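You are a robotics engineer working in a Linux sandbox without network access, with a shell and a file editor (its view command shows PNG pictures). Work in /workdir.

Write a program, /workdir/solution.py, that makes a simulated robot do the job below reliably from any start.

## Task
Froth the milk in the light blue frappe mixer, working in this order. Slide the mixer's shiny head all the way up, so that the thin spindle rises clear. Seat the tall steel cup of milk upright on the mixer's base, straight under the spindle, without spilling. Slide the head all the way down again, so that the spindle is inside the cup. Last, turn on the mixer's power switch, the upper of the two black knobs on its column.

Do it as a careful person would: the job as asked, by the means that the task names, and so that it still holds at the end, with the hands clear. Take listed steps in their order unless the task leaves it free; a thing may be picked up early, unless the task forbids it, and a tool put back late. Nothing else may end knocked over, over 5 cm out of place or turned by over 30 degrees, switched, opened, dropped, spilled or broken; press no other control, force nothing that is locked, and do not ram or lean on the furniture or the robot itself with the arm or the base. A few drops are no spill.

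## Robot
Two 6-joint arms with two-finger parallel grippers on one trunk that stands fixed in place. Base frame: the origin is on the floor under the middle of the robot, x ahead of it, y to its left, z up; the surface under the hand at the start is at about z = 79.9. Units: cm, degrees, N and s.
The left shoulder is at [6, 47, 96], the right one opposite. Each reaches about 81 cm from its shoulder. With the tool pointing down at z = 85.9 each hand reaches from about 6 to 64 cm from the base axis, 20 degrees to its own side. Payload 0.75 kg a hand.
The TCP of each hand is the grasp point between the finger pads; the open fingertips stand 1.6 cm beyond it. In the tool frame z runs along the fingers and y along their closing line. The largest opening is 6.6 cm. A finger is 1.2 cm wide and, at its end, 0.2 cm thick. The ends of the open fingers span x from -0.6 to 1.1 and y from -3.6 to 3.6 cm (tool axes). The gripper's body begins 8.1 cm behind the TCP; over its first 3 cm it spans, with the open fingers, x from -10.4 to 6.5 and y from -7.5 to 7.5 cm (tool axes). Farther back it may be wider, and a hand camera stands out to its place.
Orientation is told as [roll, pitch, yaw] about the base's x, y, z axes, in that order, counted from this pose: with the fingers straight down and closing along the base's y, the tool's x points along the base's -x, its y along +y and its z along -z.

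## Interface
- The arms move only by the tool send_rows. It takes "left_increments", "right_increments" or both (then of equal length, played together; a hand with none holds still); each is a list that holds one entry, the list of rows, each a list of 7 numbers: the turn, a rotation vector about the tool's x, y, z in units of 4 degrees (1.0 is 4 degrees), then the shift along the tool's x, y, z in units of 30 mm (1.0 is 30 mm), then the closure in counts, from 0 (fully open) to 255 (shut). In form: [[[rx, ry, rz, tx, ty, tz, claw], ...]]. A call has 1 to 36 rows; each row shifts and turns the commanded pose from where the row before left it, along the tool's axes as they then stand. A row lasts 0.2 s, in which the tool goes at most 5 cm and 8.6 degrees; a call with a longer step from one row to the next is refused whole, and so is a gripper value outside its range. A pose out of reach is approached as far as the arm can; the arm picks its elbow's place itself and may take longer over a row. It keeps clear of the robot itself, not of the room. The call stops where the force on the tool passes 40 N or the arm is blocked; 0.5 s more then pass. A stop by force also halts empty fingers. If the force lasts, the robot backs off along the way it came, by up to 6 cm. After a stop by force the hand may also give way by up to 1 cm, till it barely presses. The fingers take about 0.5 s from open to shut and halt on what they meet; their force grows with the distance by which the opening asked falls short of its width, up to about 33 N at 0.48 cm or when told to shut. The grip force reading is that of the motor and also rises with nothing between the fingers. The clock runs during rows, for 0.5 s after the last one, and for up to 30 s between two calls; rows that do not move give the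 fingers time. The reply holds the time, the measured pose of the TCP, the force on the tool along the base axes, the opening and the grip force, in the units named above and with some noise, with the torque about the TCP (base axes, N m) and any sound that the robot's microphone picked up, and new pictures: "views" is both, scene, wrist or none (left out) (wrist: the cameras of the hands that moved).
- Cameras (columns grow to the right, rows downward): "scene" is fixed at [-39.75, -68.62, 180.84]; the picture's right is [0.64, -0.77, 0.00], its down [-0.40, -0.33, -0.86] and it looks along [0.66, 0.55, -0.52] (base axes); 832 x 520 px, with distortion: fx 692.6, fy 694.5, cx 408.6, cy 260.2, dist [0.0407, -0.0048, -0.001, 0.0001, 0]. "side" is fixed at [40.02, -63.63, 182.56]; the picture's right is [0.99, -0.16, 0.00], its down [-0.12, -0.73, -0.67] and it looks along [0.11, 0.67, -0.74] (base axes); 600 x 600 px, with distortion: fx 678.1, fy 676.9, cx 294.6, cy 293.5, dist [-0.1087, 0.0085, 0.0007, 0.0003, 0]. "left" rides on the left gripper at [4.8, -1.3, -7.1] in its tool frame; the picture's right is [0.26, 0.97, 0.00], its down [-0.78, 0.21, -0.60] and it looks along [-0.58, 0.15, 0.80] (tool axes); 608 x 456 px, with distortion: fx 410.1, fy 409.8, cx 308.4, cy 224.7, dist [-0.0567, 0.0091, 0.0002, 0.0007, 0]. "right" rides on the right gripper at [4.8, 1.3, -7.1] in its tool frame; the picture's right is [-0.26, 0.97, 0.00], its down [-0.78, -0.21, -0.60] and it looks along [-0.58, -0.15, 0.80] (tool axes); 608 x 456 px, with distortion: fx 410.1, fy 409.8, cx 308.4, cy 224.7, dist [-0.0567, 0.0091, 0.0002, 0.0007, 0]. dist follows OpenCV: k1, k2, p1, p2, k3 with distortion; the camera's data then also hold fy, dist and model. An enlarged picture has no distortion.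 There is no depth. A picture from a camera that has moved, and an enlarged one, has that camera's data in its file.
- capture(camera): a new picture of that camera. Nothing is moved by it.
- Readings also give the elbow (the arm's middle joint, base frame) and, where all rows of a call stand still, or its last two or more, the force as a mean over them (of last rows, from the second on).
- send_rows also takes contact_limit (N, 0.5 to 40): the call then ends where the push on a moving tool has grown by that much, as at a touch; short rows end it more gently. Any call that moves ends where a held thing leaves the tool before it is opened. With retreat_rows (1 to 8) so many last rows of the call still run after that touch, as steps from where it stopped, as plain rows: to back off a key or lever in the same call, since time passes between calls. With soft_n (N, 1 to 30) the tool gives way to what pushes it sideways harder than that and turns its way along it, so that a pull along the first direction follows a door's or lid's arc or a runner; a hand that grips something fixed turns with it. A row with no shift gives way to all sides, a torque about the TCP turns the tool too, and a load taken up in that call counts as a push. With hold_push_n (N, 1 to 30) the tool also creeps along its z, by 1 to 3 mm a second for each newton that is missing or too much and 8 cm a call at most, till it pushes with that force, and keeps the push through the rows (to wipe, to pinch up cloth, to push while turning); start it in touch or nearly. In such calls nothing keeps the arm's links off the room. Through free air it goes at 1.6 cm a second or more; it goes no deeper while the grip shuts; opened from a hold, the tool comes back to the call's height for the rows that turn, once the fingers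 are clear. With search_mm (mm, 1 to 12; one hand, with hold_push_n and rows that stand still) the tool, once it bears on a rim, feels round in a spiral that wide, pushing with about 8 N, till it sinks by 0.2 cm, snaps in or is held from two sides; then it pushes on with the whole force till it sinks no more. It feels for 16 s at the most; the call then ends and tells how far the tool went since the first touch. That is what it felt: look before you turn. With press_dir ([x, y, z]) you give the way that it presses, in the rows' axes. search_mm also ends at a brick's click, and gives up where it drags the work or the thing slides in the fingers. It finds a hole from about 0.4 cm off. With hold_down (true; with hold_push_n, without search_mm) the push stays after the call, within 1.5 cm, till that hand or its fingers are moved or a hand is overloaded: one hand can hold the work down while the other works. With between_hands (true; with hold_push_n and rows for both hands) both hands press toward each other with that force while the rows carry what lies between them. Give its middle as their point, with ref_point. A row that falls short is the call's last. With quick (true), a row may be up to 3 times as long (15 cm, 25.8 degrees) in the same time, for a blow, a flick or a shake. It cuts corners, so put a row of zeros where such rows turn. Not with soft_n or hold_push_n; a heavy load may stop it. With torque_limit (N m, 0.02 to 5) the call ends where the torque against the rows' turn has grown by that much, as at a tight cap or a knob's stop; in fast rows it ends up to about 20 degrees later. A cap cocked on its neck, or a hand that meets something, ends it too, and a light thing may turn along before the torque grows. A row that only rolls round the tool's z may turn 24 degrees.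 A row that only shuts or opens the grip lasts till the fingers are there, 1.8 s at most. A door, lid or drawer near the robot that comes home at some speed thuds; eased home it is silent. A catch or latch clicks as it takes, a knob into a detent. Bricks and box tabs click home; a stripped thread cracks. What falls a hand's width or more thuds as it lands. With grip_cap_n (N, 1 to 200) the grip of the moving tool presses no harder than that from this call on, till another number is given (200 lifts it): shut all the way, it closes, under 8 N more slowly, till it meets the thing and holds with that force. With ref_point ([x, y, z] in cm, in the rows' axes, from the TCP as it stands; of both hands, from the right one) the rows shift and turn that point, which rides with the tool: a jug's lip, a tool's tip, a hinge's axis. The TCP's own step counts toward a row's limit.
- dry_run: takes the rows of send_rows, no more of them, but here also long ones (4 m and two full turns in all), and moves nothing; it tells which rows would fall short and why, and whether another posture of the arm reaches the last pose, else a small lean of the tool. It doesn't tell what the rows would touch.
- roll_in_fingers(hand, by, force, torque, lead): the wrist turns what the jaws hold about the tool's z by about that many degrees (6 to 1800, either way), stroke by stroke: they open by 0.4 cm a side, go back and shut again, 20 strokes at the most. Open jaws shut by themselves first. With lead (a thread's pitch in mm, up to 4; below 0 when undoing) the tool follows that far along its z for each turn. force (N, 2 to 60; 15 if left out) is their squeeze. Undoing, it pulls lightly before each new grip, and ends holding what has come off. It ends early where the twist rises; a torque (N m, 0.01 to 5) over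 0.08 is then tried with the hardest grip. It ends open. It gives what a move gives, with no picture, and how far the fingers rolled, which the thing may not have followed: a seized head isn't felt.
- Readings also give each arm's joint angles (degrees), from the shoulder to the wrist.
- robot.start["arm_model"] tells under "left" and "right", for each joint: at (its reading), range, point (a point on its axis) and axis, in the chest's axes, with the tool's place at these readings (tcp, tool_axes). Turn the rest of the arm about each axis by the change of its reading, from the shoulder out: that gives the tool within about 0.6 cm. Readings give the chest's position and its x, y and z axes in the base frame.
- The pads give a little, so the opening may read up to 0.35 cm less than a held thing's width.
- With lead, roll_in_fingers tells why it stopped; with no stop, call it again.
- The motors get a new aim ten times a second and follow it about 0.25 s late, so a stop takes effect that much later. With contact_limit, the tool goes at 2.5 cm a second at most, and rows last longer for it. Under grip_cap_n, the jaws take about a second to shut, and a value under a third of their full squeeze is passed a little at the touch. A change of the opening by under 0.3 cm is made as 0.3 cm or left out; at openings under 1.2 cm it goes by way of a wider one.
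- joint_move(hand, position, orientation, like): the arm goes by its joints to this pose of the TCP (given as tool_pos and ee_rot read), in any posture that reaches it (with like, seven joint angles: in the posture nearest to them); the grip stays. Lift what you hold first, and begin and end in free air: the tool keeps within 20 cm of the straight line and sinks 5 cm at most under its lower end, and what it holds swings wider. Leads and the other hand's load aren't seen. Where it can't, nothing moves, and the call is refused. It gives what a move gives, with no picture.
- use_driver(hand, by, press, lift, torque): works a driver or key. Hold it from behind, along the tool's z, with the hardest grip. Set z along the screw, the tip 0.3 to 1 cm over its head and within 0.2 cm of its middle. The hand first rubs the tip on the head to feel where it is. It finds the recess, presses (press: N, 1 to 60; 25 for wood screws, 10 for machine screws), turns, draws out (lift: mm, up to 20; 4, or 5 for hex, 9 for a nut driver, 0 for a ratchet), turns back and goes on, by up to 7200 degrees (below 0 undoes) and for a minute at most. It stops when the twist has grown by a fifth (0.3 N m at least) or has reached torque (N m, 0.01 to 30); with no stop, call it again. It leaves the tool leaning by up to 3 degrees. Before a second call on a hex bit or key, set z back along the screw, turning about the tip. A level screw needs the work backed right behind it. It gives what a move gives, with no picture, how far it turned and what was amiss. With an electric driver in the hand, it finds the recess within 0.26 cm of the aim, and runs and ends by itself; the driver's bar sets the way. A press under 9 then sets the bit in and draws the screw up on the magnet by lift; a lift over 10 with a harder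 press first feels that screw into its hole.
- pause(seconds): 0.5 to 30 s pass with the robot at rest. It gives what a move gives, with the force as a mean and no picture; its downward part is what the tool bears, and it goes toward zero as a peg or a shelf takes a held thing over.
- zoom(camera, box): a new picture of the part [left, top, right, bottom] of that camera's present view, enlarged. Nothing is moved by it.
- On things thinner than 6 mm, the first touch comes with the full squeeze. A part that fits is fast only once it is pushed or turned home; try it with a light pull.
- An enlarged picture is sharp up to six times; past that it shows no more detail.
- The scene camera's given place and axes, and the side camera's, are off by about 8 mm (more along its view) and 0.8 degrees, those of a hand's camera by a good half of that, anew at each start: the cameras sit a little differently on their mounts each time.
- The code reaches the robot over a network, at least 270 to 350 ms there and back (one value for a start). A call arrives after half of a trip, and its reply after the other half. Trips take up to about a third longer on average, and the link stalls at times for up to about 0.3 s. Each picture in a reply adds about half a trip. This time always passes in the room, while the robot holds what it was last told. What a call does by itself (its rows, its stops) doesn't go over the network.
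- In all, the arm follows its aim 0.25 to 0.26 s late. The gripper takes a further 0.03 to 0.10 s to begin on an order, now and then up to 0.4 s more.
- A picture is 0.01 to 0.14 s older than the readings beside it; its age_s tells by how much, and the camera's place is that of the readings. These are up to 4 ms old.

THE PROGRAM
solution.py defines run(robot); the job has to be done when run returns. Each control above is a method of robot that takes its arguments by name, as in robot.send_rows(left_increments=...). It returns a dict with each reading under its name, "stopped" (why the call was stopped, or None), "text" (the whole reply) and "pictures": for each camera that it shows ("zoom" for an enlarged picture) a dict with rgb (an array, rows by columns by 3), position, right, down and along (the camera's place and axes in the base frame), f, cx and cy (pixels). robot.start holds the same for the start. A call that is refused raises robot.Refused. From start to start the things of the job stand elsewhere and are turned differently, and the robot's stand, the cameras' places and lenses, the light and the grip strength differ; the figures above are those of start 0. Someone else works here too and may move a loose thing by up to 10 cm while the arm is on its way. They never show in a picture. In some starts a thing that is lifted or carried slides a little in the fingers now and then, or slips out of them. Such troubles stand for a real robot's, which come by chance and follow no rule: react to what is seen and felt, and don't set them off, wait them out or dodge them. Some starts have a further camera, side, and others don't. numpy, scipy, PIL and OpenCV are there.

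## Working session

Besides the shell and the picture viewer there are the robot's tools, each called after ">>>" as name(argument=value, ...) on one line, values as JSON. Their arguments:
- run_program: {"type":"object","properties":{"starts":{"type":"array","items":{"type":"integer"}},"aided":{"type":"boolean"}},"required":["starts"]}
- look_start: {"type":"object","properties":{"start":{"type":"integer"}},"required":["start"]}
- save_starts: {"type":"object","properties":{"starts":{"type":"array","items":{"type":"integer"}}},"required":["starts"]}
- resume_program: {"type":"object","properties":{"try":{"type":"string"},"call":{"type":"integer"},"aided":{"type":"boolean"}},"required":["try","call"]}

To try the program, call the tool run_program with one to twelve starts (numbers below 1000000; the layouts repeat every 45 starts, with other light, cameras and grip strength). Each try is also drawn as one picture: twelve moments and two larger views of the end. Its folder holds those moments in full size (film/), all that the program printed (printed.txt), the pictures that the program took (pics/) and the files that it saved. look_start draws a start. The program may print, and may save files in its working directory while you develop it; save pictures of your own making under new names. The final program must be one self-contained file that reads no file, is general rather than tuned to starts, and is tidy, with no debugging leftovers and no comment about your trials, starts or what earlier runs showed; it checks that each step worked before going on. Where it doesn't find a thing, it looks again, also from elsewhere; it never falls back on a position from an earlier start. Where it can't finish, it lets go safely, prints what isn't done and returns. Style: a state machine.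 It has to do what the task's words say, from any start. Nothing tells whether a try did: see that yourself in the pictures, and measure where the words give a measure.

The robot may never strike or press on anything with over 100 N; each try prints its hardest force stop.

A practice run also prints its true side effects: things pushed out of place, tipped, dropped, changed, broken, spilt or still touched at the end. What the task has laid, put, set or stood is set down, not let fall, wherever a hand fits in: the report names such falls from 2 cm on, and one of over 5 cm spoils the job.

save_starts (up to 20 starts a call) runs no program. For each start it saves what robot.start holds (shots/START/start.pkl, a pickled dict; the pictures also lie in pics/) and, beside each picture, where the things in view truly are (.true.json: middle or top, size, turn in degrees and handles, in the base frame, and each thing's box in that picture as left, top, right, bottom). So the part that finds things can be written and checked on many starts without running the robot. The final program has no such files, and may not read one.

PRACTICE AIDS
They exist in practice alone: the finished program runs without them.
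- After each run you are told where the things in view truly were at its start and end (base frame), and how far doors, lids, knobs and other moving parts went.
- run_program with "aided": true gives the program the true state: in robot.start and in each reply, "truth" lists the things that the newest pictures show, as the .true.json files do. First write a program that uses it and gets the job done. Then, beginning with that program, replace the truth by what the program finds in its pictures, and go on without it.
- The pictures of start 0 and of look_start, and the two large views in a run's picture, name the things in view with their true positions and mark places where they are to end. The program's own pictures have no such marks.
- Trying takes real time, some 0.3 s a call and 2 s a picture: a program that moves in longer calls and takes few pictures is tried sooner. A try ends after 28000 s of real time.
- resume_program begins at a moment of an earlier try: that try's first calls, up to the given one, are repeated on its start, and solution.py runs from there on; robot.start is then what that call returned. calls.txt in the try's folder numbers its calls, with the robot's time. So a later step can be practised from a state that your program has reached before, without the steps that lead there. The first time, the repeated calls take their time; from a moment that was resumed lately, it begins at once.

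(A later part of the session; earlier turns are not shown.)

>>> run_program(starts=[436,574,620,666,712,758,804,850,897,943], aided=true)

```text
start 436: the program ran to its end; ended at 320 s after 133 calls; force stops 5, the hardest at 40 N; side effects: none; picture: runs/031_start436/film.png
truly, at the start (base frame, cm): mixer head middle [74.4, -17.7, 106.1], slid to 12.0 (shut 0.0, open 12.0); tall mixer cup middle [50.2, 3.7, 84.9], turned 178.0 degrees; mixer cup stand top [73.4, -17.8, 82.2], turned -85.0 degrees; power switch of the frappe mixer middle [83.0, -26.5, 104.7], turned to 0.0 degrees (shut 0.0, open 90.0); juicer cover middle [57.4, 36.8, 116.7], turned to 0.0 degrees (shut 0.0, open 95.0); juicer start key middle [57.6, 34.1, 131.2], slid to -0.0 (shut 0.0, open 0.4); white-lidded ginseng canister middle [36.5, 65.5, 87.4], turned -85.0 degrees; still water key middle [65.7, -51.5, 113.7], slid to -0.0 (shut 0.0, open 0.4); left squeezing drum middle [66.8, 44.9, 118.2], turned to -0.0 degrees (shut 0.0, open 360.0); sparkling water key middle [66.5, -61.5, 113.7], slid to -0.0 (shut 0.0, open 0.4); power switch of the orange juicer middle [57.8, 23.1, 131.2], turned to 90.0 degrees (shut 0.0, open 90.0); mixer rinse key middle [55.0, 78.5, 102.4], slid to -0.0 (shut 0.0, open 0.4); peel drawer middle [62.9, 47.6, 87.7], slid to 0.0 (shut 0.0, open 11.0)
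truly, at the end (base frame, cm): mixer head middle [74.4, -17.7, 106.1], slid to 12.0 (shut 0.0, open 12.0); tall mixer cup middle [75.2, -17.5, 87.9], turned -174.0 degrees; mixer cup stand top [73.4, -17.8, 82.2], turned -85.0 degrees; power switch of the frappe mixer middle [83.0, -26.5, 104.7], turned to 90.0 degrees (shut 0.0, open 90.0); juicer cover middle [57.4, 36.8, 116.7], turned to 0.0 degrees (shut 0.0, open 95.0); juicer start key middle [57.6, 34.1, 131.2], slid to -0.0 (shut 0.0, open 0.4); white-lidded ginseng canister middle [36.5, 65.5, 87.4], turned -85.0 degrees; still water key middle [65.7, -51.5, 113.7], slid to -0.0 (shut 0.0, open 0.4); left squeezing drum middle [66.8, 44.9, 118.2], turned to -0.0 degrees (shut 0.0, open 360.0); sparkling water key middle [66.5, -61.5, 113.7], slid to -0.0 (shut 0.0, open 0.4); power switch of the orange juicer middle [57.8, 23.1, 131.2], turned to 90.0 degrees (shut 0.0, open 90.0); mixer rinse key middle [55.0, 78.5, 102.4], slid to -0.0 (shut 0.0, open 0.4); peel drawer middle [62.9, 47.6, 87.7], slid to 0.0 (shut 0.0, open 11.0)
truly, parts that move: mixer head slides from 0 (shut) to 120 (open) mm: 120 at the start, -0 to 120 on the way, 120 at the end; power switch of the frappe mixer turns from 0 (shut) to 90 (open) degrees: 0 at the start, 0 to 90 on the way, 90 at the end; juicer cover turns from 0 (shut) to 95 (open) degrees: 0 at the start, 0 to 0 on the way, 0 at the end; juicer start key slides from 0 (shut) to 4 (open) mm: -0 at the start, -0 to -0 on the way, -0 at the end; still water key slides from 0 (shut) to 4 (open) mm: -0 at the start, -0 to -0 on the way, -0 at the end; left squeezing drum turns from 0 (shut) to 360 (open) degrees: -0 at the start, -0 to -0 on the way, -0 at the end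; sparkling water key slides from 0 (shut) to 4 (open) mm: -0 at the start, -0 to -0 on the way, -0 at the end; power switch of the orange juicer turns from 0 (shut) to 90 (open) degrees: 90 at the start, 90 to 90 on the way, 90 at the end
Done: the cup is seated, the head is down and the power is on.
[1, 2, 1, 1, 2, 1, 2, 1, 0] stops 6

start 574: the program ran to its end; ended at 340 s after 144 calls; force stops 2, the hardest at 40 N; side effects: none; picture: runs/031_start574/film.png
truly, at the start (base frame, cm): mixer head middle [66.3, -11.1, 107.5], slid to 12.0 (shut 0.0, open 12.0); tall mixer cup middle [43.3, 24.0, 86.4], turned -69.0 degrees; mixer cup stand top [65.3, -11.1, 83.6], turned -87.0 degrees; power switch of the frappe mixer middle [74.7, -20.1, 106.2], turned to 0.0 degrees (shut 0.0, open 90.0); juicer cover middle [50.7, 43.9, 118.1], turned to 0.0 degrees (shut 0.0, open 95.0); still water key middle [56.7, -44.7, 115.2], slid to -0.0 (shut 0.0, open 0.4); juicer start key middle [50.8, 41.1, 132.6], slid to -0.0 (shut 0.0, open 0.4); sparkling water key middle [57.3, -54.7, 115.2], slid to -0.0 (shut 0.0, open 0.4); left squeezing drum middle [60.2, 51.7, 119.6], turned to -0.0 degrees (shut 0.0, open 360.0); power switch of the orange juicer middle [50.7, 30.1, 132.6], turned to 90.0 degrees (shut 0.0, open 90.0); right squeezing drum middle [61.0, 37.7, 119.6], turned to -0.0 degrees (shut 0.0, open 360.0); white-lidded ginseng canister middle [30.5, 73.0, 88.8], turned -87.0 degrees; peel drawer middle [56.5, 54.5, 89.1], slid to 0.0 (shut 0.0, open 11.0); mixer rinse key middle [49.3, 85.6, 103.8], slid to -0.0 (shut 0.0, open 0.4)
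truly, at the end (base frame, cm): mixer head middle [66.3, -11.1, 107.5], slid to 12.0 (shut 0.0, open 12.0); tall mixer cup middle [66.9, -10.1, 89.4], turned -147.0 degrees; mixer cup stand top [65.3, -11.1, 83.6], turned -87.0 degrees; power switch of the frappe mixer middle [74.7, -20.1, 106.2], turned to 89.7 degrees (shut 0.0, open 90.0); juicer cover middle [50.7, 43.9, 118.1], turned to 0.0 degrees (shut 0.0, open 95.0); still water key middle [56.7, -44.7, 115.2], slid to -0.0 (shut 0.0, open 0.4); juicer start key middle [50.8, 41.1, 132.6], slid to -0.0 (shut 0.0, open 0.4); sparkling water key middle [57.3, -54.7, 115.2], slid to -0.0 (shut 0.0, open 0.4); left squeezing drum middle [60.2, 51.7, 119.6], turned to -0.0 degrees (shut 0.0, open 360.0); power switch of the orange juicer middle [50.7, 30.1, 132.6], turned to 90.0 degrees (shut 0.0, open 90.0); right squeezing drum middle [61.0, 37.7, 119.6], turned to -0.0 degrees (shut 0.0, open 360.0); white-lidded ginseng canister middle [30.5, 73.0, 88.8], turned -87.0 degrees; peel drawer middle [56.5, 54.5, 89.1], slid to 0.0 (shut 0.0, open 11.0)
truly, parts that move: mixer head slides from 0 (shut) to 120 (open) mm: 120 at the start, 0.1 to 120 on the way, 120 at the end; power switch of the frappe mixer turns from 0 (shut) to 90 (open) degrees: 0 at the start, 0 to 90 on the way, 89.7 at the end; juicer cover turns from 0 (shut) to 95 (open) degrees: 0 at the start, 0 to 0 on the way, 0 at the end; still water key slides from 0 (shut) to 4 (open) mm: -0 at the start, -0 to -0 on the way, -0 at the end; juicer start key slides from 0 (shut) to 4 (open) mm: -0 at the start, -0 to -0 on the way, -0 at the end; sparkling water key slides from 0 (shut) to 4 (open) mm: -0 at the start, -0 to -0 on the way,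 -0 at the end; left squeezing drum turns from 0 (shut) to 360 (open) degrees: -0 at the start, -0 to -0 on the way, -0 at the end; power switch of the orange juicer turns from 0 (shut) to 90 (open) degrees: 90 at the start, 90 to 90 on the way, 90 at the end
Done: the cup is seated, the head is down and the power is on.
[1, 1, 1, 2, 2, 1, 2, 1, 0] stops 2

start 620: the program ran to its end; ended at 322 s after 144 calls; force stops 0; side effects: none; picture: runs/031_start620/film.png
truly, at the start (base frame, cm): mixer head middle [63.8, -9.8, 106.3], slid to 12.0 (shut 0.0, open 12.0); tall mixer cup middle [61.9, 14.1, 85.1], turned -29.0 degrees; mixer cup stand top [62.8, -9.8, 82.4], turned -93.0 degrees; power switch of the frappe mixer middle [71.2, -19.7, 104.9], turned to 0.0 degrees (shut 0.0, open 90.0); sparkling water key middle [50.4, -52.3, 113.9], slid to -0.0 (shut 0.0, open 0.4); still water key middle [50.8, -42.3, 113.9], slid to -0.0 (shut 0.0, open 0.4); juicer cover middle [53.9, 46.4, 116.8], turned to 0.0 degrees (shut 0.0, open 95.0); juicer start key middle [53.7, 43.7, 131.4], slid to -0.0 (shut 0.0, open 0.4); power switch of the orange juicer middle [52.5, 32.7, 131.4], turned to 90.0 degrees (shut 0.0, open 90.0); right squeezing drum middle [63.5, 39.2, 118.4], turned to -0.0 degrees (shut 0.0, open 360.0); left squeezing drum middle [64.2, 53.2, 118.4], turned to -0.0 degrees (shut 0.0, open 360.0); white-lidded ginseng canister middle [36.8, 77.5, 87.6], turned -93.0 degrees; peel drawer middle [60.7, 56.4, 87.8], slid to 0.0 (shut 0.0, open 11.0)
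truly, at the end (base frame, cm): mixer head middle [63.8, -9.8, 106.3], slid to 12.0 (shut 0.0, open 12.0); tall mixer cup middle [62.9, -8.2, 88.1], turned -97.0 degrees; mixer cup stand top [62.8, -9.8, 82.4], turned -93.0 degrees; power switch of the frappe mixer middle [71.2, -19.7, 104.9], turned to 90.0 degrees (shut 0.0, open 90.0); sparkling water key middle [50.4, -52.3, 113.9], slid to -0.0 (shut 0.0, open 0.4); still water key middle [50.8, -42.3, 113.9], slid to -0.0 (shut 0.0, open 0.4); juicer cover middle [53.9, 46.4, 116.8], turned to 0.0 degrees (shut 0.0, open 95.0); juicer start key middle [53.7, 43.7, 131.4], slid to -0.0 (shut 0.0, open 0.4); power switch of the orange juicer middle [52.5, 32.7, 131.4], turned to 90.0 degrees (shut 0.0, open 90.0); right squeezing drum middle [63.5, 39.2, 118.4], turned to -0.0 degrees (shut 0.0, open 360.0); left squeezing drum middle [64.2, 53.2, 118.4], turned to -0.0 degrees (shut 0.0, open 360.0); white-lidded ginseng canister middle [36.8, 77.5, 87.6], turned -93.0 degrees; peel drawer middle [60.7, 56.4, 87.8], slid to 0.0 (shut 0.0, open 11.0); power switch of the cream whipper middle [50.3, -82.8, 99.4], turned to 90.0 degrees (shut 0.0, open 90.0)
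truly, parts that move: mixer head slides from 0 (shut) to 120 (open) mm: 120 at the start, -0 to 120 on the way, 120 at the end; power switch of the frappe mixer turns from 0 (shut) to 90 (open) degrees: 0 at the start, 0 to 90 on the way, 90 at the end; sparkling water key slides from 0 (shut) to 4 (open) mm: -0 at the start, -0 to -0 on the way, -0 at the end; still water key slides from 0 (shut) to 4 (open) mm: -0 at the start, -0 to -0 on the way, -0 at the end; juicer cover turns from 0 (shut) to 95 (open) degrees: 0 at the start, 0 to 0 on the way, 0 at the end; juicer start key slides from 0 (shut) to 4 (open) mm: -0 at the start, -0 to -0 on the way, -0 at the end; power switch of the orange juicer turns from 0 (shut) to 90 (open) degrees: 90 at the start, 90 to 90 on the way, 90 at the end; right squeezing drum turns from 0 (shut) to 360 (open) degrees: -0 at the start, -0 to -0 on the way, -0 at the end
Done: the cup is seated, the head is down and the power is on.
[1, 1, 1, 3, 2, 1, 2, 1, 0] stops 0

start 666: the program crashed; ended at 0 s after 0 calls; force stops 0; side effects: none; picture: runs/031_start666/film.png
truly, at the start (base frame, cm): mixer head middle [61.9, 4.8, 106.0], slid to 12.0 (shut 0.0, open 12.0); tall mixer cup middle [39.3, 27.5, 84.8], turned 125.0 degrees; mixer cup stand top [60.9, 4.7, 82.1], turned -88.0 degrees; juicer cover middle [47.7, 60.1, 116.5], turned to 0.0 degrees (shut 0.0, open 95.0); power switch of the orange juicer middle [47.4, 46.3, 131.1], turned to 90.0 degrees (shut 0.0, open 90.0); sparkling water key middle [51.8, -38.6, 113.6], slid to -0.0 (shut 0.0, open 0.4); juicer start key middle [47.8, 57.3, 131.1], slid to -0.0 (shut 0.0, open 0.4); still water key middle [51.5, -28.6, 113.6], slid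 to -0.0 (shut 0.0, open 0.4); right squeezing drum middle [57.9, 53.7, 118.1], turned to -0.0 degrees (shut 0.0, open 360.0); left squeezing drum middle [57.5, 67.7, 118.1], turned to -0.0 degrees (shut 0.0, open 360.0); power switch of the cream whipper middle [54.1, -69.0, 99.1], turned to 90.0 degrees (shut 0.0, open 90.0); cream well lid middle [62.7, -75.3, 120.6], turned to -0.0 degrees (shut 0.0, open 88.0); peel drawer middle [53.8, 70.5, 87.5], slid to 0.0 (shut 0.0, open 11.0); cream key middle [55.2, -82.0, 107.6], slid to -0.0 (shut 0.0, open 0.4)
truly, at the end (base frame, cm): mixer head middle [61.9, 4.8, 106.0], slid to 12.0 (shut 0.0, open 12.0); tall mixer cup middle [39.3, 27.5, 84.8], turned 125.0 degrees; mixer cup stand top [60.9, 4.7, 82.1], turned -88.0 degrees; juicer cover middle [47.7, 60.1, 116.5], turned to 0.0 degrees (shut 0.0, open 95.0); power switch of the orange juicer middle [47.4, 46.3, 131.1], turned to 90.0 degrees (shut 0.0, open 90.0); sparkling water key middle [51.8, -38.6, 113.6], slid to -0.0 (shut 0.0, open 0.4); juicer start key middle [47.8, 57.3, 131.1], slid to -0.0 (shut 0.0, open 0.4); still water key middle [51.5, -28.6, 113.6], slid to -0.0 (shut 0.0, open 0.4); right squeezing drum middle [57.9, 53.7, 118.1], turned to -0.0 degrees (shut 0.0, open 360.0); left squeezing drum middle [57.5, 67.7, 118.1], turned to -0.0 degrees (shut 0.0, open 360.0); power switch of the cream whipper middle [54.1, -69.0, 99.1], turned to 90.0 degrees (shut 0.0, open 90.0); cream well lid middle [62.7, -75.3, 120.6], turned to -0.0 degrees (shut 0.0, open 88.0); peel drawer middle [53.8, 70.5, 87.5], slid to 0.0 (shut 0.0, open 11.0); cream key middle [55.2, -82.0, 107.6], slid to -0.0 (shut 0.0, open 0.4)
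truly, parts that move: mixer head slides from 0 (shut) to 120 (open) mm: 120 at the start, 120 to 120 on the way, 120 at the end; juicer cover turns from 0 (shut) to 95 (open) degrees: 0 at the start, 0 to 0 on the way, 0 at the end; power switch of the orange juicer turns from 0 (shut) to 90 (open) degrees: 90 at the start, 90 to 90 on the way, 90 at the end; sparkling water key slides from 0 (shut) to 4 (open) mm: -0 at the start, -0 to -0 on the way, -0 at the end; juicer start key slides from 0 (shut) to 4 (open) mm: -0 at the start, -0 to -0 on the way, -0 at the end; still water key slides from 0 (shut) to 4 (open) mm: -0 at the start, -0 to -0 on the way, -0 at the end; right squeezing drum turns from 0 (shut) to 360 (open) degrees: -0 at the start, -0 to -0 on the way, -0 at the end; left squeezing drum turns from 0 (shut) to 360 (open) degrees: -0 at the start, -0 to -0 on the way, -0 at the end
Traceback (most recent call last):
  File "solution.py", line 1493, in run
    note(_truth(robot.start)); job = Job(robot)
         ~~~~~~^^^^^^^^^^^^^
  File "solution.py", line 1458, in _truth
    d = np.array(T['power switch of the frappe mixer']['pivot']) - T['mixer head']['handles'][0]
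                 ~^^^^^^^^^^^^^^^^^^^^^^^^^^^^^^^^^^^^
KeyError: 'power switch of the frappe mixer'

start 712: the program ran to its end; ended at 313 s after 132 calls; force stops 0; side effects: none; picture: runs/031_start712/film.png
truly, at the start (base frame, cm): mixer head middle [66.8, -11.0, 107.2], slid to 12.0 (shut 0.0, open 12.0); tall mixer cup middle [66.3, 13.6, 86.1], turned 46.0 degrees; mixer cup stand top [65.8, -10.9, 83.3], turned -94.0 degrees; power switch of the frappe mixer middle [74.0, -21.0, 105.8], turned to 0.0 degrees (shut 0.0, open 90.0); sparkling water key middle [52.6, -53.2, 114.8], slid to -0.0 (shut 0.0, open 0.4); still water key middle [53.2, -43.2, 114.8], slid to -0.0 (shut 0.0, open 0.4); juicer cover middle [57.8, 45.4, 117.8], turned to 0.0 degrees (shut 0.0, open 95.0); juicer start key middle [57.6, 42.7, 132.3], slid to -0.0 (shut 0.0, open 0.4); power switch of the orange juicer middle [56.2, 31.8, 132.3], turned to 90.0 degrees (shut 0.0, open 90.0); right squeezing drum middle [67.4, 38.1, 119.3], turned to -0.0 degrees (shut 0.0, open 360.0); left squeezing drum middle [68.2, 52.0, 119.3], turned to -0.0 degrees (shut 0.0, open 360.0); white-lidded ginseng canister middle [41.2, 76.8, 88.5], turned -94.0 degrees; peel drawer middle [64.8, 55.3, 88.8], slid to 0.0 (shut 0.0, open 11.0)
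truly, at the end (base frame, cm): mixer head middle [66.8, -11.0, 107.2], slid to 12.0 (shut 0.0, open 12.0); tall mixer cup middle [64.3, -11.3, 89.1], turned 14.0 degrees; power switch of the frappe mixer middle [74.0, -21.0, 105.8], turned to 90.0 degrees (shut 0.0, open 90.0); sparkling water key middle [52.6, -53.2, 114.8], slid to -0.0 (shut 0.0, open 0.4); still water key middle [53.2, -43.2, 114.8], slid to -0.0 (shut 0.0, open 0.4); juicer cover middle [57.8, 45.4, 117.8], turned to 0.0 degrees (shut 0.0, open 95.0); juicer start key middle [57.6, 42.7, 132.3], slid to -0.0 (shut 0.0, open 0.4); power switch of the orange juicer middle [56.2, 31.8, 132.3], turned to 90.0 degrees (shut 0.0, open 90.0); right squeezing drum middle [67.4, 38.1, 119.3], turned to -0.0 degrees (shut 0.0, open 360.0); left squeezing drum middle [68.2, 52.0, 119.3], turned to -0.0 degrees (shut 0.0, open 360.0); white-lidded ginseng canister middle [41.2, 76.8, 88.5], turned -94.0 degrees
truly, parts that move: mixer head slides from 0 (shut) to 120 (open) mm: 120 at the start, -0 to 120 on the way, 120 at the end; power switch of the frappe mixer turns from 0 (shut) to 90 (open) degrees: 0 at the start, 0 to 90 on the way, 90 at the end; sparkling water key slides from 0 (shut) to 4 (open) mm: -0 at the start, -0 to -0 on the way, -0 at the end; still water key slides from 0 (shut) to 4 (open) mm: -0 at the start, -0 to -0 on the way, -0 at the end; juicer cover turns from 0 (shut) to 95 (open) degrees: 0 at the start, 0 to 0 on the way, 0 at the end; juicer start key slides from 0 (shut) to 4 (open) mm: -0 at the start, -0 to -0 on the way, -0 at the end; power switch of the orange juicer turns from 0 (shut) to 90 (open) degrees: 90 at the start, 90 to 90 on the way, 90 at the end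; right squeezing drum turns from 0 (shut) to 360 (open) degrees: -0 at the start, -0 to -0 on the way, -0 at the end
Done: the cup is seated, the head is down and the power is on.
[1, 1, 1, 2, 2, 1, 2, 1, 0] stops 0

start 758: the program ran to its end; ended at 324 s after 135 calls; force stops 1, the hardest at 40 N; side effects: none; picture: runs/031_start758/film.png
truly, at the start (base frame, cm): mixer head middle [68.2, -8.9, 106.1], slid to 12.0 (shut 0.0, open 12.0); tall mixer cup middle [53.1, 20.2, 84.9], turned 8.0 degrees; mixer cup stand top [67.2, -9.0, 82.2], turned -85.0 degrees; power switch of the frappe mixer middle [76.8, -17.8, 104.7], turned to 0.0 degrees (shut 0.0, open 90.0); juicer cover middle [51.1, 45.6, 116.6], turned to 0.0 degrees (shut 0.0, open 95.0); juicer start key middle [51.3, 42.8, 131.2], slid to -0.0 (shut 0.0, open 0.4); still water key middle [59.5, -42.8, 113.7], slid to -0.0 (shut 0.0, open 0.4); power switch of the orange juicer middle [51.5, 31.8, 131.2], turned to 90.0 degrees (shut 0.0, open 90.0); sparkling water key middle [60.3, -52.7, 113.7], slid to -0.0 (shut 0.0, open 0.4); left squeezing drum middle [60.4, 53.6, 118.2], turned to -0.0 degrees (shut 0.0, open 360.0); right squeezing drum middle [61.6, 39.7, 118.2], turned to -0.0 degrees (shut 0.0, open 360.0); white-lidded ginseng canister middle [30.1, 74.2, 87.4], turned -85.0 degrees; peel drawer middle [56.6, 56.3, 87.6], slid to 0.0 (shut 0.0, open 11.0)
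truly, at the end (base frame, cm): mixer head middle [68.2, -8.9, 106.1], slid to 12.0 (shut 0.0, open 12.0); tall mixer cup middle [67.5, -7.4, 87.9], turned -99.0 degrees; mixer cup stand top [67.2, -9.0, 82.2], turned -85.0 degrees; power switch of the frappe mixer middle [76.8, -17.8, 104.7], turned to 90.0 degrees (shut 0.0, open 90.0); juicer cover middle [51.1, 45.6, 116.6], turned to 0.0 degrees (shut 0.0, open 95.0); juicer start key middle [51.3, 42.8, 131.2], slid to -0.0 (shut 0.0, open 0.4); still water key middle [59.5, -42.8, 113.7], slid to -0.0 (shut 0.0, open 0.4); power switch of the orange juicer middle [51.5, 31.8, 131.2], turned to 90.0 degrees (shut 0.0, open 90.0); sparkling water key middle [60.3, -52.7, 113.7], slid to -0.0 (shut 0.0, open 0.4); left squeezing drum middle [60.4, 53.6, 118.2], turned to -0.0 degrees (shut 0.0, open 360.0); right squeezing drum middle [61.6, 39.7, 118.2], turned to -0.0 degrees (shut 0.0, open 360.0); white-lidded ginseng canister middle [30.1, 74.2, 87.4], turned -85.0 degrees; peel drawer middle [56.6, 56.3, 87.6], slid to 0.0 (shut 0.0, open 11.0)
truly, parts that move: mixer head slides from 0 (shut) to 120 (open) mm: 120 at the start, -0 to 120 on the way, 120 at the end; power switch of the frappe mixer turns from 0 (shut) to 90 (open) degrees: 0 at the start, 0 to 90 on the way, 90 at the end; juicer cover turns from 0 (shut) to 95 (open) degrees: 0 at the start, 0 to 0 on the way, 0 at the end; juicer start key slides from 0 (shut) to 4 (open) mm: -0 at the start, -0 to -0 on the way, -0 at the end; still water key slides from 0 (shut) to 4 (open) mm: -0 at the start, -0 to -0 on the way, -0 at the end; power switch of the orange juicer turns from 0 (shut) to 90 (open) degrees: 90 at the start, 90 to 90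 on the way, 90 at the end; sparkling water key slides from 0 (shut) to 4 (open) mm: -0 at the start, -0 to -0 on the way, -0 at the end; left squeezing drum turns from 0 (shut) to 360 (open) degrees: -0 at the start, -0 to -0 on the way, -0 at the end
Done: the cup is seated, the head is down and the power is on.
[1, 1, 1, 2, 2, 1, 2, 1, 0] stops 1

start 804: the program ran to its end; ended at 247 s after 107 calls; force stops 0; side effects: none; picture: runs/031_start804/film.png
truly, at the start (base frame, cm): mixer head middle [66.1, -12.5, 106.3], slid to 12.0 (shut 0.0, open 12.0); tall mixer cup middle [50.0, 2.8, 85.2], turned -168.0 degrees; mixer cup stand top [65.1, -12.5, 82.5], turned -95.0 degrees; power switch of the frappe mixer middle [73.1, -22.7, 104.9], turned to 0.0 degrees (shut 0.0, open 90.0); still water key middle [51.7, -44.4, 114.0], slid to -0.0 (shut 0.0, open 0.4); sparkling water key middle [50.8, -54.4, 114.0], slid to -0.0 (shut 0.0, open 0.4); juicer cover middle [58.5, 44.1, 116.9], turned to 0.0 degrees (shut 0.0, open 95.0); juicer start key middle [58.3, 41.3, 131.4], slid to -0.0 (shut 0.0, open 0.4); power switch of the orange juicer middle [56.6, 30.5, 131.4], turned to 90.0 degrees (shut 0.0, open 90.0); left squeezing drum middle [69.1, 50.4, 118.4], turned to -0.0 degrees (shut 0.0, open 360.0); right squeezing drum middle [67.9, 36.5, 118.4], turned to -0.0 degrees (shut 0.0, open 360.0); white-lidded ginseng canister middle [42.7, 75.8, 87.6], turned -95.0 degrees
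truly, at the end (base frame, cm): mixer head middle [66.1, -12.5, 106.3], slid to 12.0 (shut 0.0, open 12.0); tall mixer cup middle [66.5, -13.4, 88.2], turned 152.0 degrees; mixer cup stand top [65.1, -12.5, 82.5], turned -95.0 degrees; power switch of the frappe mixer middle [73.1, -22.7, 104.9], turned to 89.5 degrees (shut 0.0, open 90.0); still water key middle [51.7, -44.4, 114.0], slid to -0.0 (shut 0.0, open 0.4); sparkling water key middle [50.8, -54.4, 114.0], slid to -0.0 (shut 0.0, open 0.4); juicer cover middle [58.5, 44.1, 116.9], turned to 0.0 degrees (shut 0.0, open 95.0); juicer start key middle [58.3, 41.3, 131.4], slid to -0.0 (shut 0.0, open 0.4); power switch of the orange juicer middle [56.6, 30.5, 131.4], turned to 90.0 degrees (shut 0.0, open 90.0); left squeezing drum middle [69.1, 50.4, 118.4], turned to -0.0 degrees (shut 0.0, open 360.0); right squeezing drum middle [67.9, 36.5, 118.4], turned to -0.0 degrees (shut 0.0, open 360.0); white-lidded ginseng canister middle [42.7, 75.8, 87.6], turned -95.0 degrees
truly, parts that move: mixer head slides from 0 (shut) to 120 (open) mm: 120 at the start, -0 to 120 on the way, 120 at the end; power switch of the frappe mixer turns from 0 (shut) to 90 (open) degrees: 0 at the start, 0 to 90 on the way, 89.5 at the end; still water key slides from 0 (shut) to 4 (open) mm: -0 at the start, -0 to -0 on the way, -0 at the end; sparkling water key slides from 0 (shut) to 4 (open) mm: -0 at the start, -0 to -0 on the way, -0 at the end; juicer cover turns from 0 (shut) to 95 (open) degrees: 0 at the start, 0 to 0 on the way, 0 at the end; juicer start key slides from 0 (shut) to 4 (open) mm: -0 at the start, -0 to -0 on the way, -0 at the end; power switch of the orange juicer turns from 0 (shut) to 90 (open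) degrees: 90 at the start, 90 to 90 on the way, 90 at the end; left squeezing drum turns from 0 (shut) to 360 (open) degrees: -0 at the start, -0 to -0 on the way, -0 at the end
Done: the cup is seated, the head is down and the power is on.
[1, 1, 1, 1, 2, 1, 2, 1, 0] stops 0

start 850: the program ran to its end; ended at 270 s after 116 calls; force stops 0; side effects: none; picture: runs/031_start850/film.png
truly, at the start (base frame, cm): mixer head middle [60.3, -1.4, 106.9], slid to 12.0 (shut 0.0, open 12.0); tall mixer cup middle [46.0, 22.1, 85.8], turned -179.0 degrees; mixer cup stand top [59.3, -1.4, 83.0], turned -89.0 degrees; power switch of the frappe mixer middle [68.4, -10.8, 105.5], turned to 0.0 degrees (shut 0.0, open 90.0); juicer cover middle [46.7, 54.0, 117.5], turned to 0.0 degrees (shut 0.0, open 95.0); sparkling water key middle [49.7, -44.7, 114.5], slid to -0.0 (shut 0.0, open 0.4); still water key middle [49.5, -34.7, 114.5], slid to -0.0 (shut 0.0, open 0.4); juicer start key middle [46.7, 51.3, 132.0], slid to -0.0 (shut 0.0, open 0.4); power switch of the orange juicer middle [46.2, 40.3, 132.0], turned to 90.0 degrees (shut 0.0, open 90.0); left squeezing drum middle [56.5, 61.5, 119.0], turned to -0.0 degrees (shut 0.0, open 360.0); power switch of the cream whipper middle [51.7, -75.1, 100.0], turned to 90.0 degrees (shut 0.0, open 90.0); peel drawer middle [52.8, 64.4, 88.5], slid to 0.0 (shut 0.0, open 11.0)
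truly, at the end (base frame, cm): mixer head middle [60.3, -1.4, 106.9], slid to 12.0 (shut 0.0, open 12.0); tall mixer cup middle [61.3, -1.7, 88.8], turned 173.0 degrees; mixer cup stand top [59.3, -1.4, 83.0], turned -89.0 degrees; power switch of the frappe mixer middle [68.4, -10.8, 105.5], turned to 89.9 degrees (shut 0.0, open 90.0); juicer cover middle [46.7, 54.0, 117.5], turned to 0.0 degrees (shut 0.0, open 95.0); sparkling water key middle [49.7, -44.7, 114.5], slid to -0.0 (shut 0.0, open 0.4); still water key middle [49.5, -34.7, 114.5], slid to -0.0 (shut 0.0, open 0.4); juicer start key middle [46.7, 51.3, 132.0], slid to -0.0 (shut 0.0, open 0.4); power switch of the orange juicer middle [46.2, 40.3, 132.0], turned to 90.0 degrees (shut 0.0, open 90.0); left squeezing drum middle [56.5, 61.5, 119.0], turned to -0.0 degrees (shut 0.0, open 360.0); power switch of the cream whipper middle [51.7, -75.1, 100.0], turned to 90.0 degrees (shut 0.0, open 90.0); peel drawer middle [52.8, 64.4, 88.5], slid to 0.0 (shut 0.0, open 11.0)
truly, parts that move: mixer head slides from 0 (shut) to 120 (open) mm: 120 at the start, -0 to 120 on the way, 120 at the end; power switch of the frappe mixer turns from 0 (shut) to 90 (open) degrees: 0 at the start, 0 to 90 on the way, 89.9 at the end; juicer cover turns from 0 (shut) to 95 (open) degrees: 0 at the start, 0 to 0 on the way, 0 at the end; sparkling water key slides from 0 (shut) to 4 (open) mm: -0 at the start, -0 to -0 on the way, -0 at the end; still water key slides from 0 (shut) to 4 (open) mm: -0 at the start, -0 to -0 on the way, -0 at the end; juicer start key slides from 0 (shut) to 4 (open) mm: -0 at the start, -0 to -0 on the way, -0 at the end; power switch of the orange juicer turns from 0 (shut) to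 90 (open) degrees: 90 at the start, 90 to 90 on the way, 90 at the end; left squeezing drum turns from 0 (shut) to 360 (open) degrees: -0 at the start, -0 to -0 on the way, -0 at the end
Done: the cup is seated, the head is down and the power is on.
[1, 1, 1, 1, 2, 1, 2, 1, 0] stops 0

start 897: the program ran to its end; ended at 394 s after 169 calls; force stops 4, the hardest at 40 N; side effects: none; picture: runs/031_start897/film.png
truly, at the start (base frame, cm): mixer head middle [66.0, -4.3, 106.7], slid to 12.0 (shut 0.0, open 12.0); tall mixer cup middle [59.5, 11.9, 85.5], turned 115.0 degrees; mixer cup stand top [65.0, -4.3, 82.8], turned -86.0 degrees; power switch of the frappe mixer middle [74.5, -13.2, 105.3], turned to 0.0 degrees (shut 0.0, open 90.0); juicer cover middle [49.6, 50.4, 117.2], turned to 0.0 degrees (shut 0.0, open 95.0); juicer start key middle [49.7, 47.7, 131.8], slid to -0.0 (shut 0.0, open 0.4); power switch of the orange juicer middle [49.8, 36.7, 131.8], turned to 90.0 degrees (shut 0.0, open 90.0); sparkling water key middle [57.6, -48.0, 114.3], slid to -0.0 (shut 0.0, open 0.4); still water key middle [56.9, -38.0, 114.3], slid to -0.0 (shut 0.0, open 0.4); right squeezing drum middle [60.0, 44.4, 118.8], turned to -0.0 degrees (shut 0.0, open 360.0); left squeezing drum middle [59.0, 58.4, 118.8], turned to -0.0 degrees (shut 0.0, open 360.0); peel drawer middle [55.2, 61.1, 88.2], slid to 0.0 (shut 0.0, open 11.0); white-lidded ginseng canister middle [28.9, 79.3, 88.0], turned -86.0 degrees; soda gas valve middle [73.2, -57.9, 113.8], turned to 0.0 degrees (shut 0.0, open 180.0)
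truly, at the end (base frame, cm): mixer head middle [66.0, -4.3, 106.7], slid to 12.0 (shut 0.0, open 12.0); tall mixer cup middle [65.1, -6.1, 88.5], turned 87.0 degrees; mixer cup stand top [65.0, -4.3, 82.8], turned -86.0 degrees; power switch of the frappe mixer middle [74.5, -13.2, 105.3], turned to 90.0 degrees (shut 0.0, open 90.0); juicer cover middle [49.6, 50.4, 117.2], turned to 0.0 degrees (shut 0.0, open 95.0); juicer start key middle [49.7, 47.7, 131.8], slid to -0.0 (shut 0.0, open 0.4); power switch of the orange juicer middle [49.8, 36.7, 131.8], turned to 90.0 degrees (shut 0.0, open 90.0); sparkling water key middle [57.6, -48.0, 114.3], slid to -0.0 (shut 0.0, open 0.4); still water key middle [56.9, -38.0, 114.3], slid to -0.0 (shut 0.0, open 0.4); right squeezing drum middle [60.0, 44.4, 118.8], turned to -0.0 degrees (shut 0.0, open 360.0); left squeezing drum middle [59.0, 58.4, 118.8], turned to -0.0 degrees (shut 0.0, open 360.0); peel drawer middle [55.2, 61.1, 88.2], slid to 0.0 (shut 0.0, open 11.0); white-lidded ginseng canister middle [28.9, 79.3, 88.0], turned -86.0 degrees; soda gas valve middle [73.2, -57.9, 113.8], turned to 0.0 degrees (shut 0.0, open 180.0)
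truly, parts that move: mixer head slides from 0 (shut) to 120 (open) mm: 120 at the start, -0 to 120 on the way, 120 at the end; power switch of the frappe mixer turns from 0 (shut) to 90 (open) degrees: 0 at the start, 0 to 90 on the way, 90 at the end; juicer cover turns from 0 (shut) to 95 (open) degrees: 0 at the start, 0 to 0 on the way, 0 at the end; juicer start key slides from 0 (shut) to 4 (open) mm: -0 at the start, -0 to -0 on the way, -0 at the end; power switch of the orange juicer turns from 0 (shut) to 90 (open) degrees: 90 at the start, 90 to 90 on the way, 90 at the end; sparkling water key slides from 0 (shut) to 4 (open) mm: -0 at the start, -0 to -0 on the way, -0 at the end; still water key slides from 0 (shut) to 4 (open) mm: -0 at the start, -0 to -0 on the way, -0 at the end; right squeezing drum turns from 0 (shut) to 360 (open) degrees: -0 at the start, -0 to -0 on the way, -0 at the end
Done: the cup is seated, the head is down and the power is on.
[1, 2, 1, 2, 2, 1, 2, 1, 0] stops 4

start 943: the program ran to its end; ended at 317 s after 137 calls; force stops 0; side effects: none; picture: runs/031_start943/film.png
truly, at the start (base frame, cm): mixer head middle [67.1, -14.9, 107.7], slid to 12.0 (shut 0.0, open 12.0); tall mixer cup middle [40.3, 17.8, 86.6], turned -69.0 degrees; mixer cup stand top [66.1, -14.8, 83.8], turned -97.0 degrees; power switch of the frappe mixer middle [73.8, -25.2, 106.4], turned to 0.0 degrees (shut 0.0, open 90.0); still water key middle [51.9, -46.3, 115.4], slid to -0.0 (shut 0.0, open 0.4); sparkling water key middle [50.7, -56.3, 115.4], slid to -0.0 (shut 0.0, open 0.4); juicer cover middle [61.2, 41.9, 118.3], turned to 0.0 degrees (shut 0.0, open 95.0); juicer start key middle [60.9, 39.2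, 132.8], slid to -0.0 (shut 0.0, open 0.4); power switch of the orange juicer middle [58.9, 28.4, 132.8], turned to 90.0 degrees (shut 0.0, open 90.0); white-lidded ginseng canister middle [46.3, 74.1, 89.0], turned -97.0 degrees; left squeezing drum middle [71.9, 48.0, 119.8], turned to -0.0 degrees (shut 0.0, open 360.0); right squeezing drum middle [70.3, 34.1, 119.8], turned to -0.0 degrees (shut 0.0, open 360.0)
truly, at the end (base frame, cm): mixer head middle [67.1, -14.9, 107.7], slid to 12.0 (shut 0.0, open 12.0); tall mixer cup middle [67.0, -13.4, 89.6], turned -124.0 degrees; mixer cup stand top [66.1, -14.8, 83.8], turned -97.0 degrees; power switch of the frappe mixer middle [73.8, -25.2, 106.4], turned to 90.0 degrees (shut 0.0, open 90.0); still water key middle [51.9, -46.3, 115.4], slid to -0.0 (shut 0.0, open 0.4); sparkling water key middle [50.7, -56.3, 115.4], slid to -0.0 (shut 0.0, open 0.4); juicer cover middle [61.2, 41.9, 118.3], turned to 0.0 degrees (shut 0.0, open 95.0); juicer start key middle [60.9, 39.2, 132.8], slid to -0.0 (shut 0.0, open 0.4); power switch of the orange juicer middle [58.9, 28.4, 132.8], turned to 90.0 degrees (shut 0.0, open 90.0); white-lidded ginseng canister middle [46.3, 74.1, 89.0], turned -97.0 degrees; left squeezing drum middle [71.9, 48.0, 119.8], turned to -0.0 degrees (shut 0.0, open 360.0); right squeezing drum middle [70.3, 34.1, 119.8], turned to -0.0 degrees (shut 0.0, open 360.0)
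truly, parts that move: mixer head slides from 0 (shut) to 120 (open) mm: 120 at the start, -0 to 120 on the way, 120 at the end; power switch of the frappe mixer turns from 0 (shut) to 90 (open) degrees: 0 at the start, 0 to 90 on the way, 90 at the end; still water key slides from 0 (shut) to 4 (open) mm: -0 at the start, -0 to -0 on the way, -0 at the end; sparkling water key slides from 0 (shut) to 4 (open) mm: -0 at the start, -0 to -0 on the way, -0 at the end; juicer cover turns from 0 (shut) to 95 (open) degrees: 0 at the start, 0 to 0 on the way, 0 at the end; juicer start key slides from 0 (shut) to 4 (open) mm: -0 at the start, -0 to -0 on the way, -0 at the end; power switch of the orange juicer turns from 0 (shut) to 90 (open) degrees: 90 at the start, 90 to 90 on the way, 90 at the end; left squeezing drum turns from 0 (shut) to 360 (open) degrees: -0 at the start, -0 to -0 on the way, -0 at the end
Done: the cup is seated, the head is down and the power is on.
[1, 1, 1, 2, 2, 1, 2, 1, 0] stops 0
```

```bash
cd /workdir && ls && wc -l src/*.py dev/wrap.py && cat dev/wrap.py && cat build.sh && cat ed.py
```

```text
an1.py
an10.py
an11.py
an12.py
an13.py
an14.py
an2.py
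an20.py
an3.py
an4.py
an5.py
an6.py
an7.py
an8.py
an9.py
build.sh
dev
e1.py
e2.py
e3.py
ed.py
kn.py
kn2.py
mont.py
mv.py
o.sh
off.py
off2.py
off3.py
off4.py
p.sh
pics
rel.py
runs
shots
sim.py
sl.py
sm.py
solution.py
src
st.py
st2.py
start0
summ.py
t1.py
t2.py
t3.py
tri.py
v
vw.py
   89 src/a_geometry.py
  101 src/b_shapes.py
  335 src/c_vision.py
  361 src/d_arm.py
  154 src/e_plans.py
  402 src/f_job.py
   56 dev/wrap.py
 1498 total

# ---- development wrapper
import pickle, sys, traceback
np.set_printoptions(suppress=True, linewidth=250, precision=2)
_OUT, _LOG, _S = [], [], {}
def note(*a): _OUT.append(' '.join(str(x) for x in a))
def _chain():
    f, out = sys._getframe(2), []
    while f:
        if f.f_code.co_name not in ('run', 'inner', 'send', 'follow', 'glide', '<module>') and isinstance(f.f_locals.get('self'), (Job, Arm)): out.append(f.f_code.co_name)
        f = f.f_back
    return '<'.join(out[:2])
def _truth(r):
    T = {t['name']: t for t in r.get('truth') or []}; out = ''
    if 'M' not in _S and 'mixer cup stand' in T:
        d = np.array(T['power switch of the frappe mixer']['pivot']) - T['mixer head']['handles'][0]
        _S['M'] = frame(turn(EZ, bearing(d) - bearing([18.7, -9.5])), T['mixer cup stand']['top'])
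    if 'tall mixer cup' in T:
        c = T['tall mixer cup']; out += ' C%s t%s h%d' % (at(inv(_S['M']), np.array(c['centre']) + 1.65 * heading(c.get('yaw', 0)) - 5.75 * EZ).round(1), c.get('tilt'), wrap(c.get('yaw', 0) + 180 - bearing(_S['M'][:, 0])))
    if 'mixer head' in T: out += ' H%.1f' % (12 - T['mixer head']['now'])
    if 'power switch of the frappe mixer' in T: out += ' K%s' % T['power switch of the frappe mixer']['now']
    return out
def _wrap(owner, name, after):
    old = getattr(owner, name) if owner else globals()[name]
    def inner(*a, **k):
        r = old(*a, **k); after(r, *a); return r
    setattr(owner, name, inner) if owner else globals().__setitem__(name, inner)
def _sent(a):
    r = a.reply; tag = _chain()
    _LOG.append(dict(tag=tag, side=a.side, q=a.measured, goal=a.goal, cmd=solve_joints(a.shoulder, a.command), sense=a.sense, r={k: v for k, v in r.items() if k != 'pictures'}))
    if a.mixer is None: return
    note('%5.1f' % r['t'], a.side[0], tag, a.pose[:3, 3].round(1), 'e', (a.pose - a.pose_at(a.goal))[:3, 3].round(1), 'F', a.read('contact_force').round().astype(int), 'w', a.opening, 'q', a.measured.round().astype(int), _truth(r), (r['stopped'] or '')[:150])
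_send = Arm.send
def inner(self, *a, **k):
    try: _send(self, *a, **k)
    finally: _sent(self)
Arm.send = inner
def _looked(v, a, s):
    _S['n'] = _S.get('n', 0) + 1
    note('  look', _S['n'], a.side[0], len(a.sightings), 'dq', a.errors[:6].round(1), 'off', (v.pose @ inv(a.mount) - a.pose)[:3, 3].round(2))
    _LOG.append(dict(tag='view', n=_S['n'], side=a.side, pose=v.pose, pic=a.reply['pictures'][a.side], mount=a.finger_mount, w=a.opening, q=a.measured, screens=s))
_wrap(Arm, 'look', _looked)
_wrap(None, 'find_cups', lambda r, *a: note('  cups', *['%.2f %s' % x for x in r]))
_wrap(None, 'handle_votes', lambda r, *a: note('  handle', HANDLE_ANGLES[r.argmax()], '%.1f' % r.max()))
_wrap(None, 'held_cup', lambda r, v, p, f: (note('  held %.2f' % r[0], r[1][:3, 3].round(1), 't%d' % np.degrees(np.arccos(r[1][2, 2]))), _LOG.append(dict(tag='held', pinch=p, foot=f))))
_wrap(None, 'head_lift', lambda r, *a: note('  lift %.2f %.2f' % r))
_wrap(None, 'knob_angle', lambda r, *a: note('  knob %d %d' % r))
for _s in list(State)[:-1]: _wrap(Job, _s.name.lower(), lambda r, j, _s=_s: note('==', _s.name, '->', r.name))
def body(job): job.run()
def run(robot):
    note(_truth(robot.start)); job = Job(robot)
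    try: body(job)
    except Exception: print(traceback.format_exc()[-700:])
    finally:
        print([v for v in job.visits.values()], 'stops', sum(1 for e in _LOG if e.get('r', {}).get('stopped')))
        open('out.txt', 'w').write('\n'.join(' '.join(l.split()).replace('[ ', '[') for l in _OUT) + '\n'); pickle.dump(_LOG, open('log.pkl', 'wb'))
#!/bin/sh
cd /workdir; cat src/[a-y]_*.py > dev/main.py
if [ "$1" = final ]; then cp dev/main.py solution.py; else cat dev/main.py dev/wrap.py $1 > solution.py; fi
import glob
def sub(a,b,f=None):
    fs=[f] if f else [x for x in sorted(glob.glob('/workdir/src/*.py')) if a in open(x).read()]
    assert len(fs)==1,(len(fs),a)
    s=open(fs[0]).read(); assert s.count(a)==1,(s.count(a),a); open(fs[0],'w').write(s.replace(a,b))
def between(start,end,new):
    fs=[x for x in sorted(glob.glob('/workdir/src/*.py')) if start in open(x).read()]
    assert len(fs)==1,(len(fs),start)
    s=open(fs[0]).read(); i=s.index(start); j=s.index(end,i+1) if end else len(s); open(fs[0],'w').write(s[:i]+new+s[j:])
```

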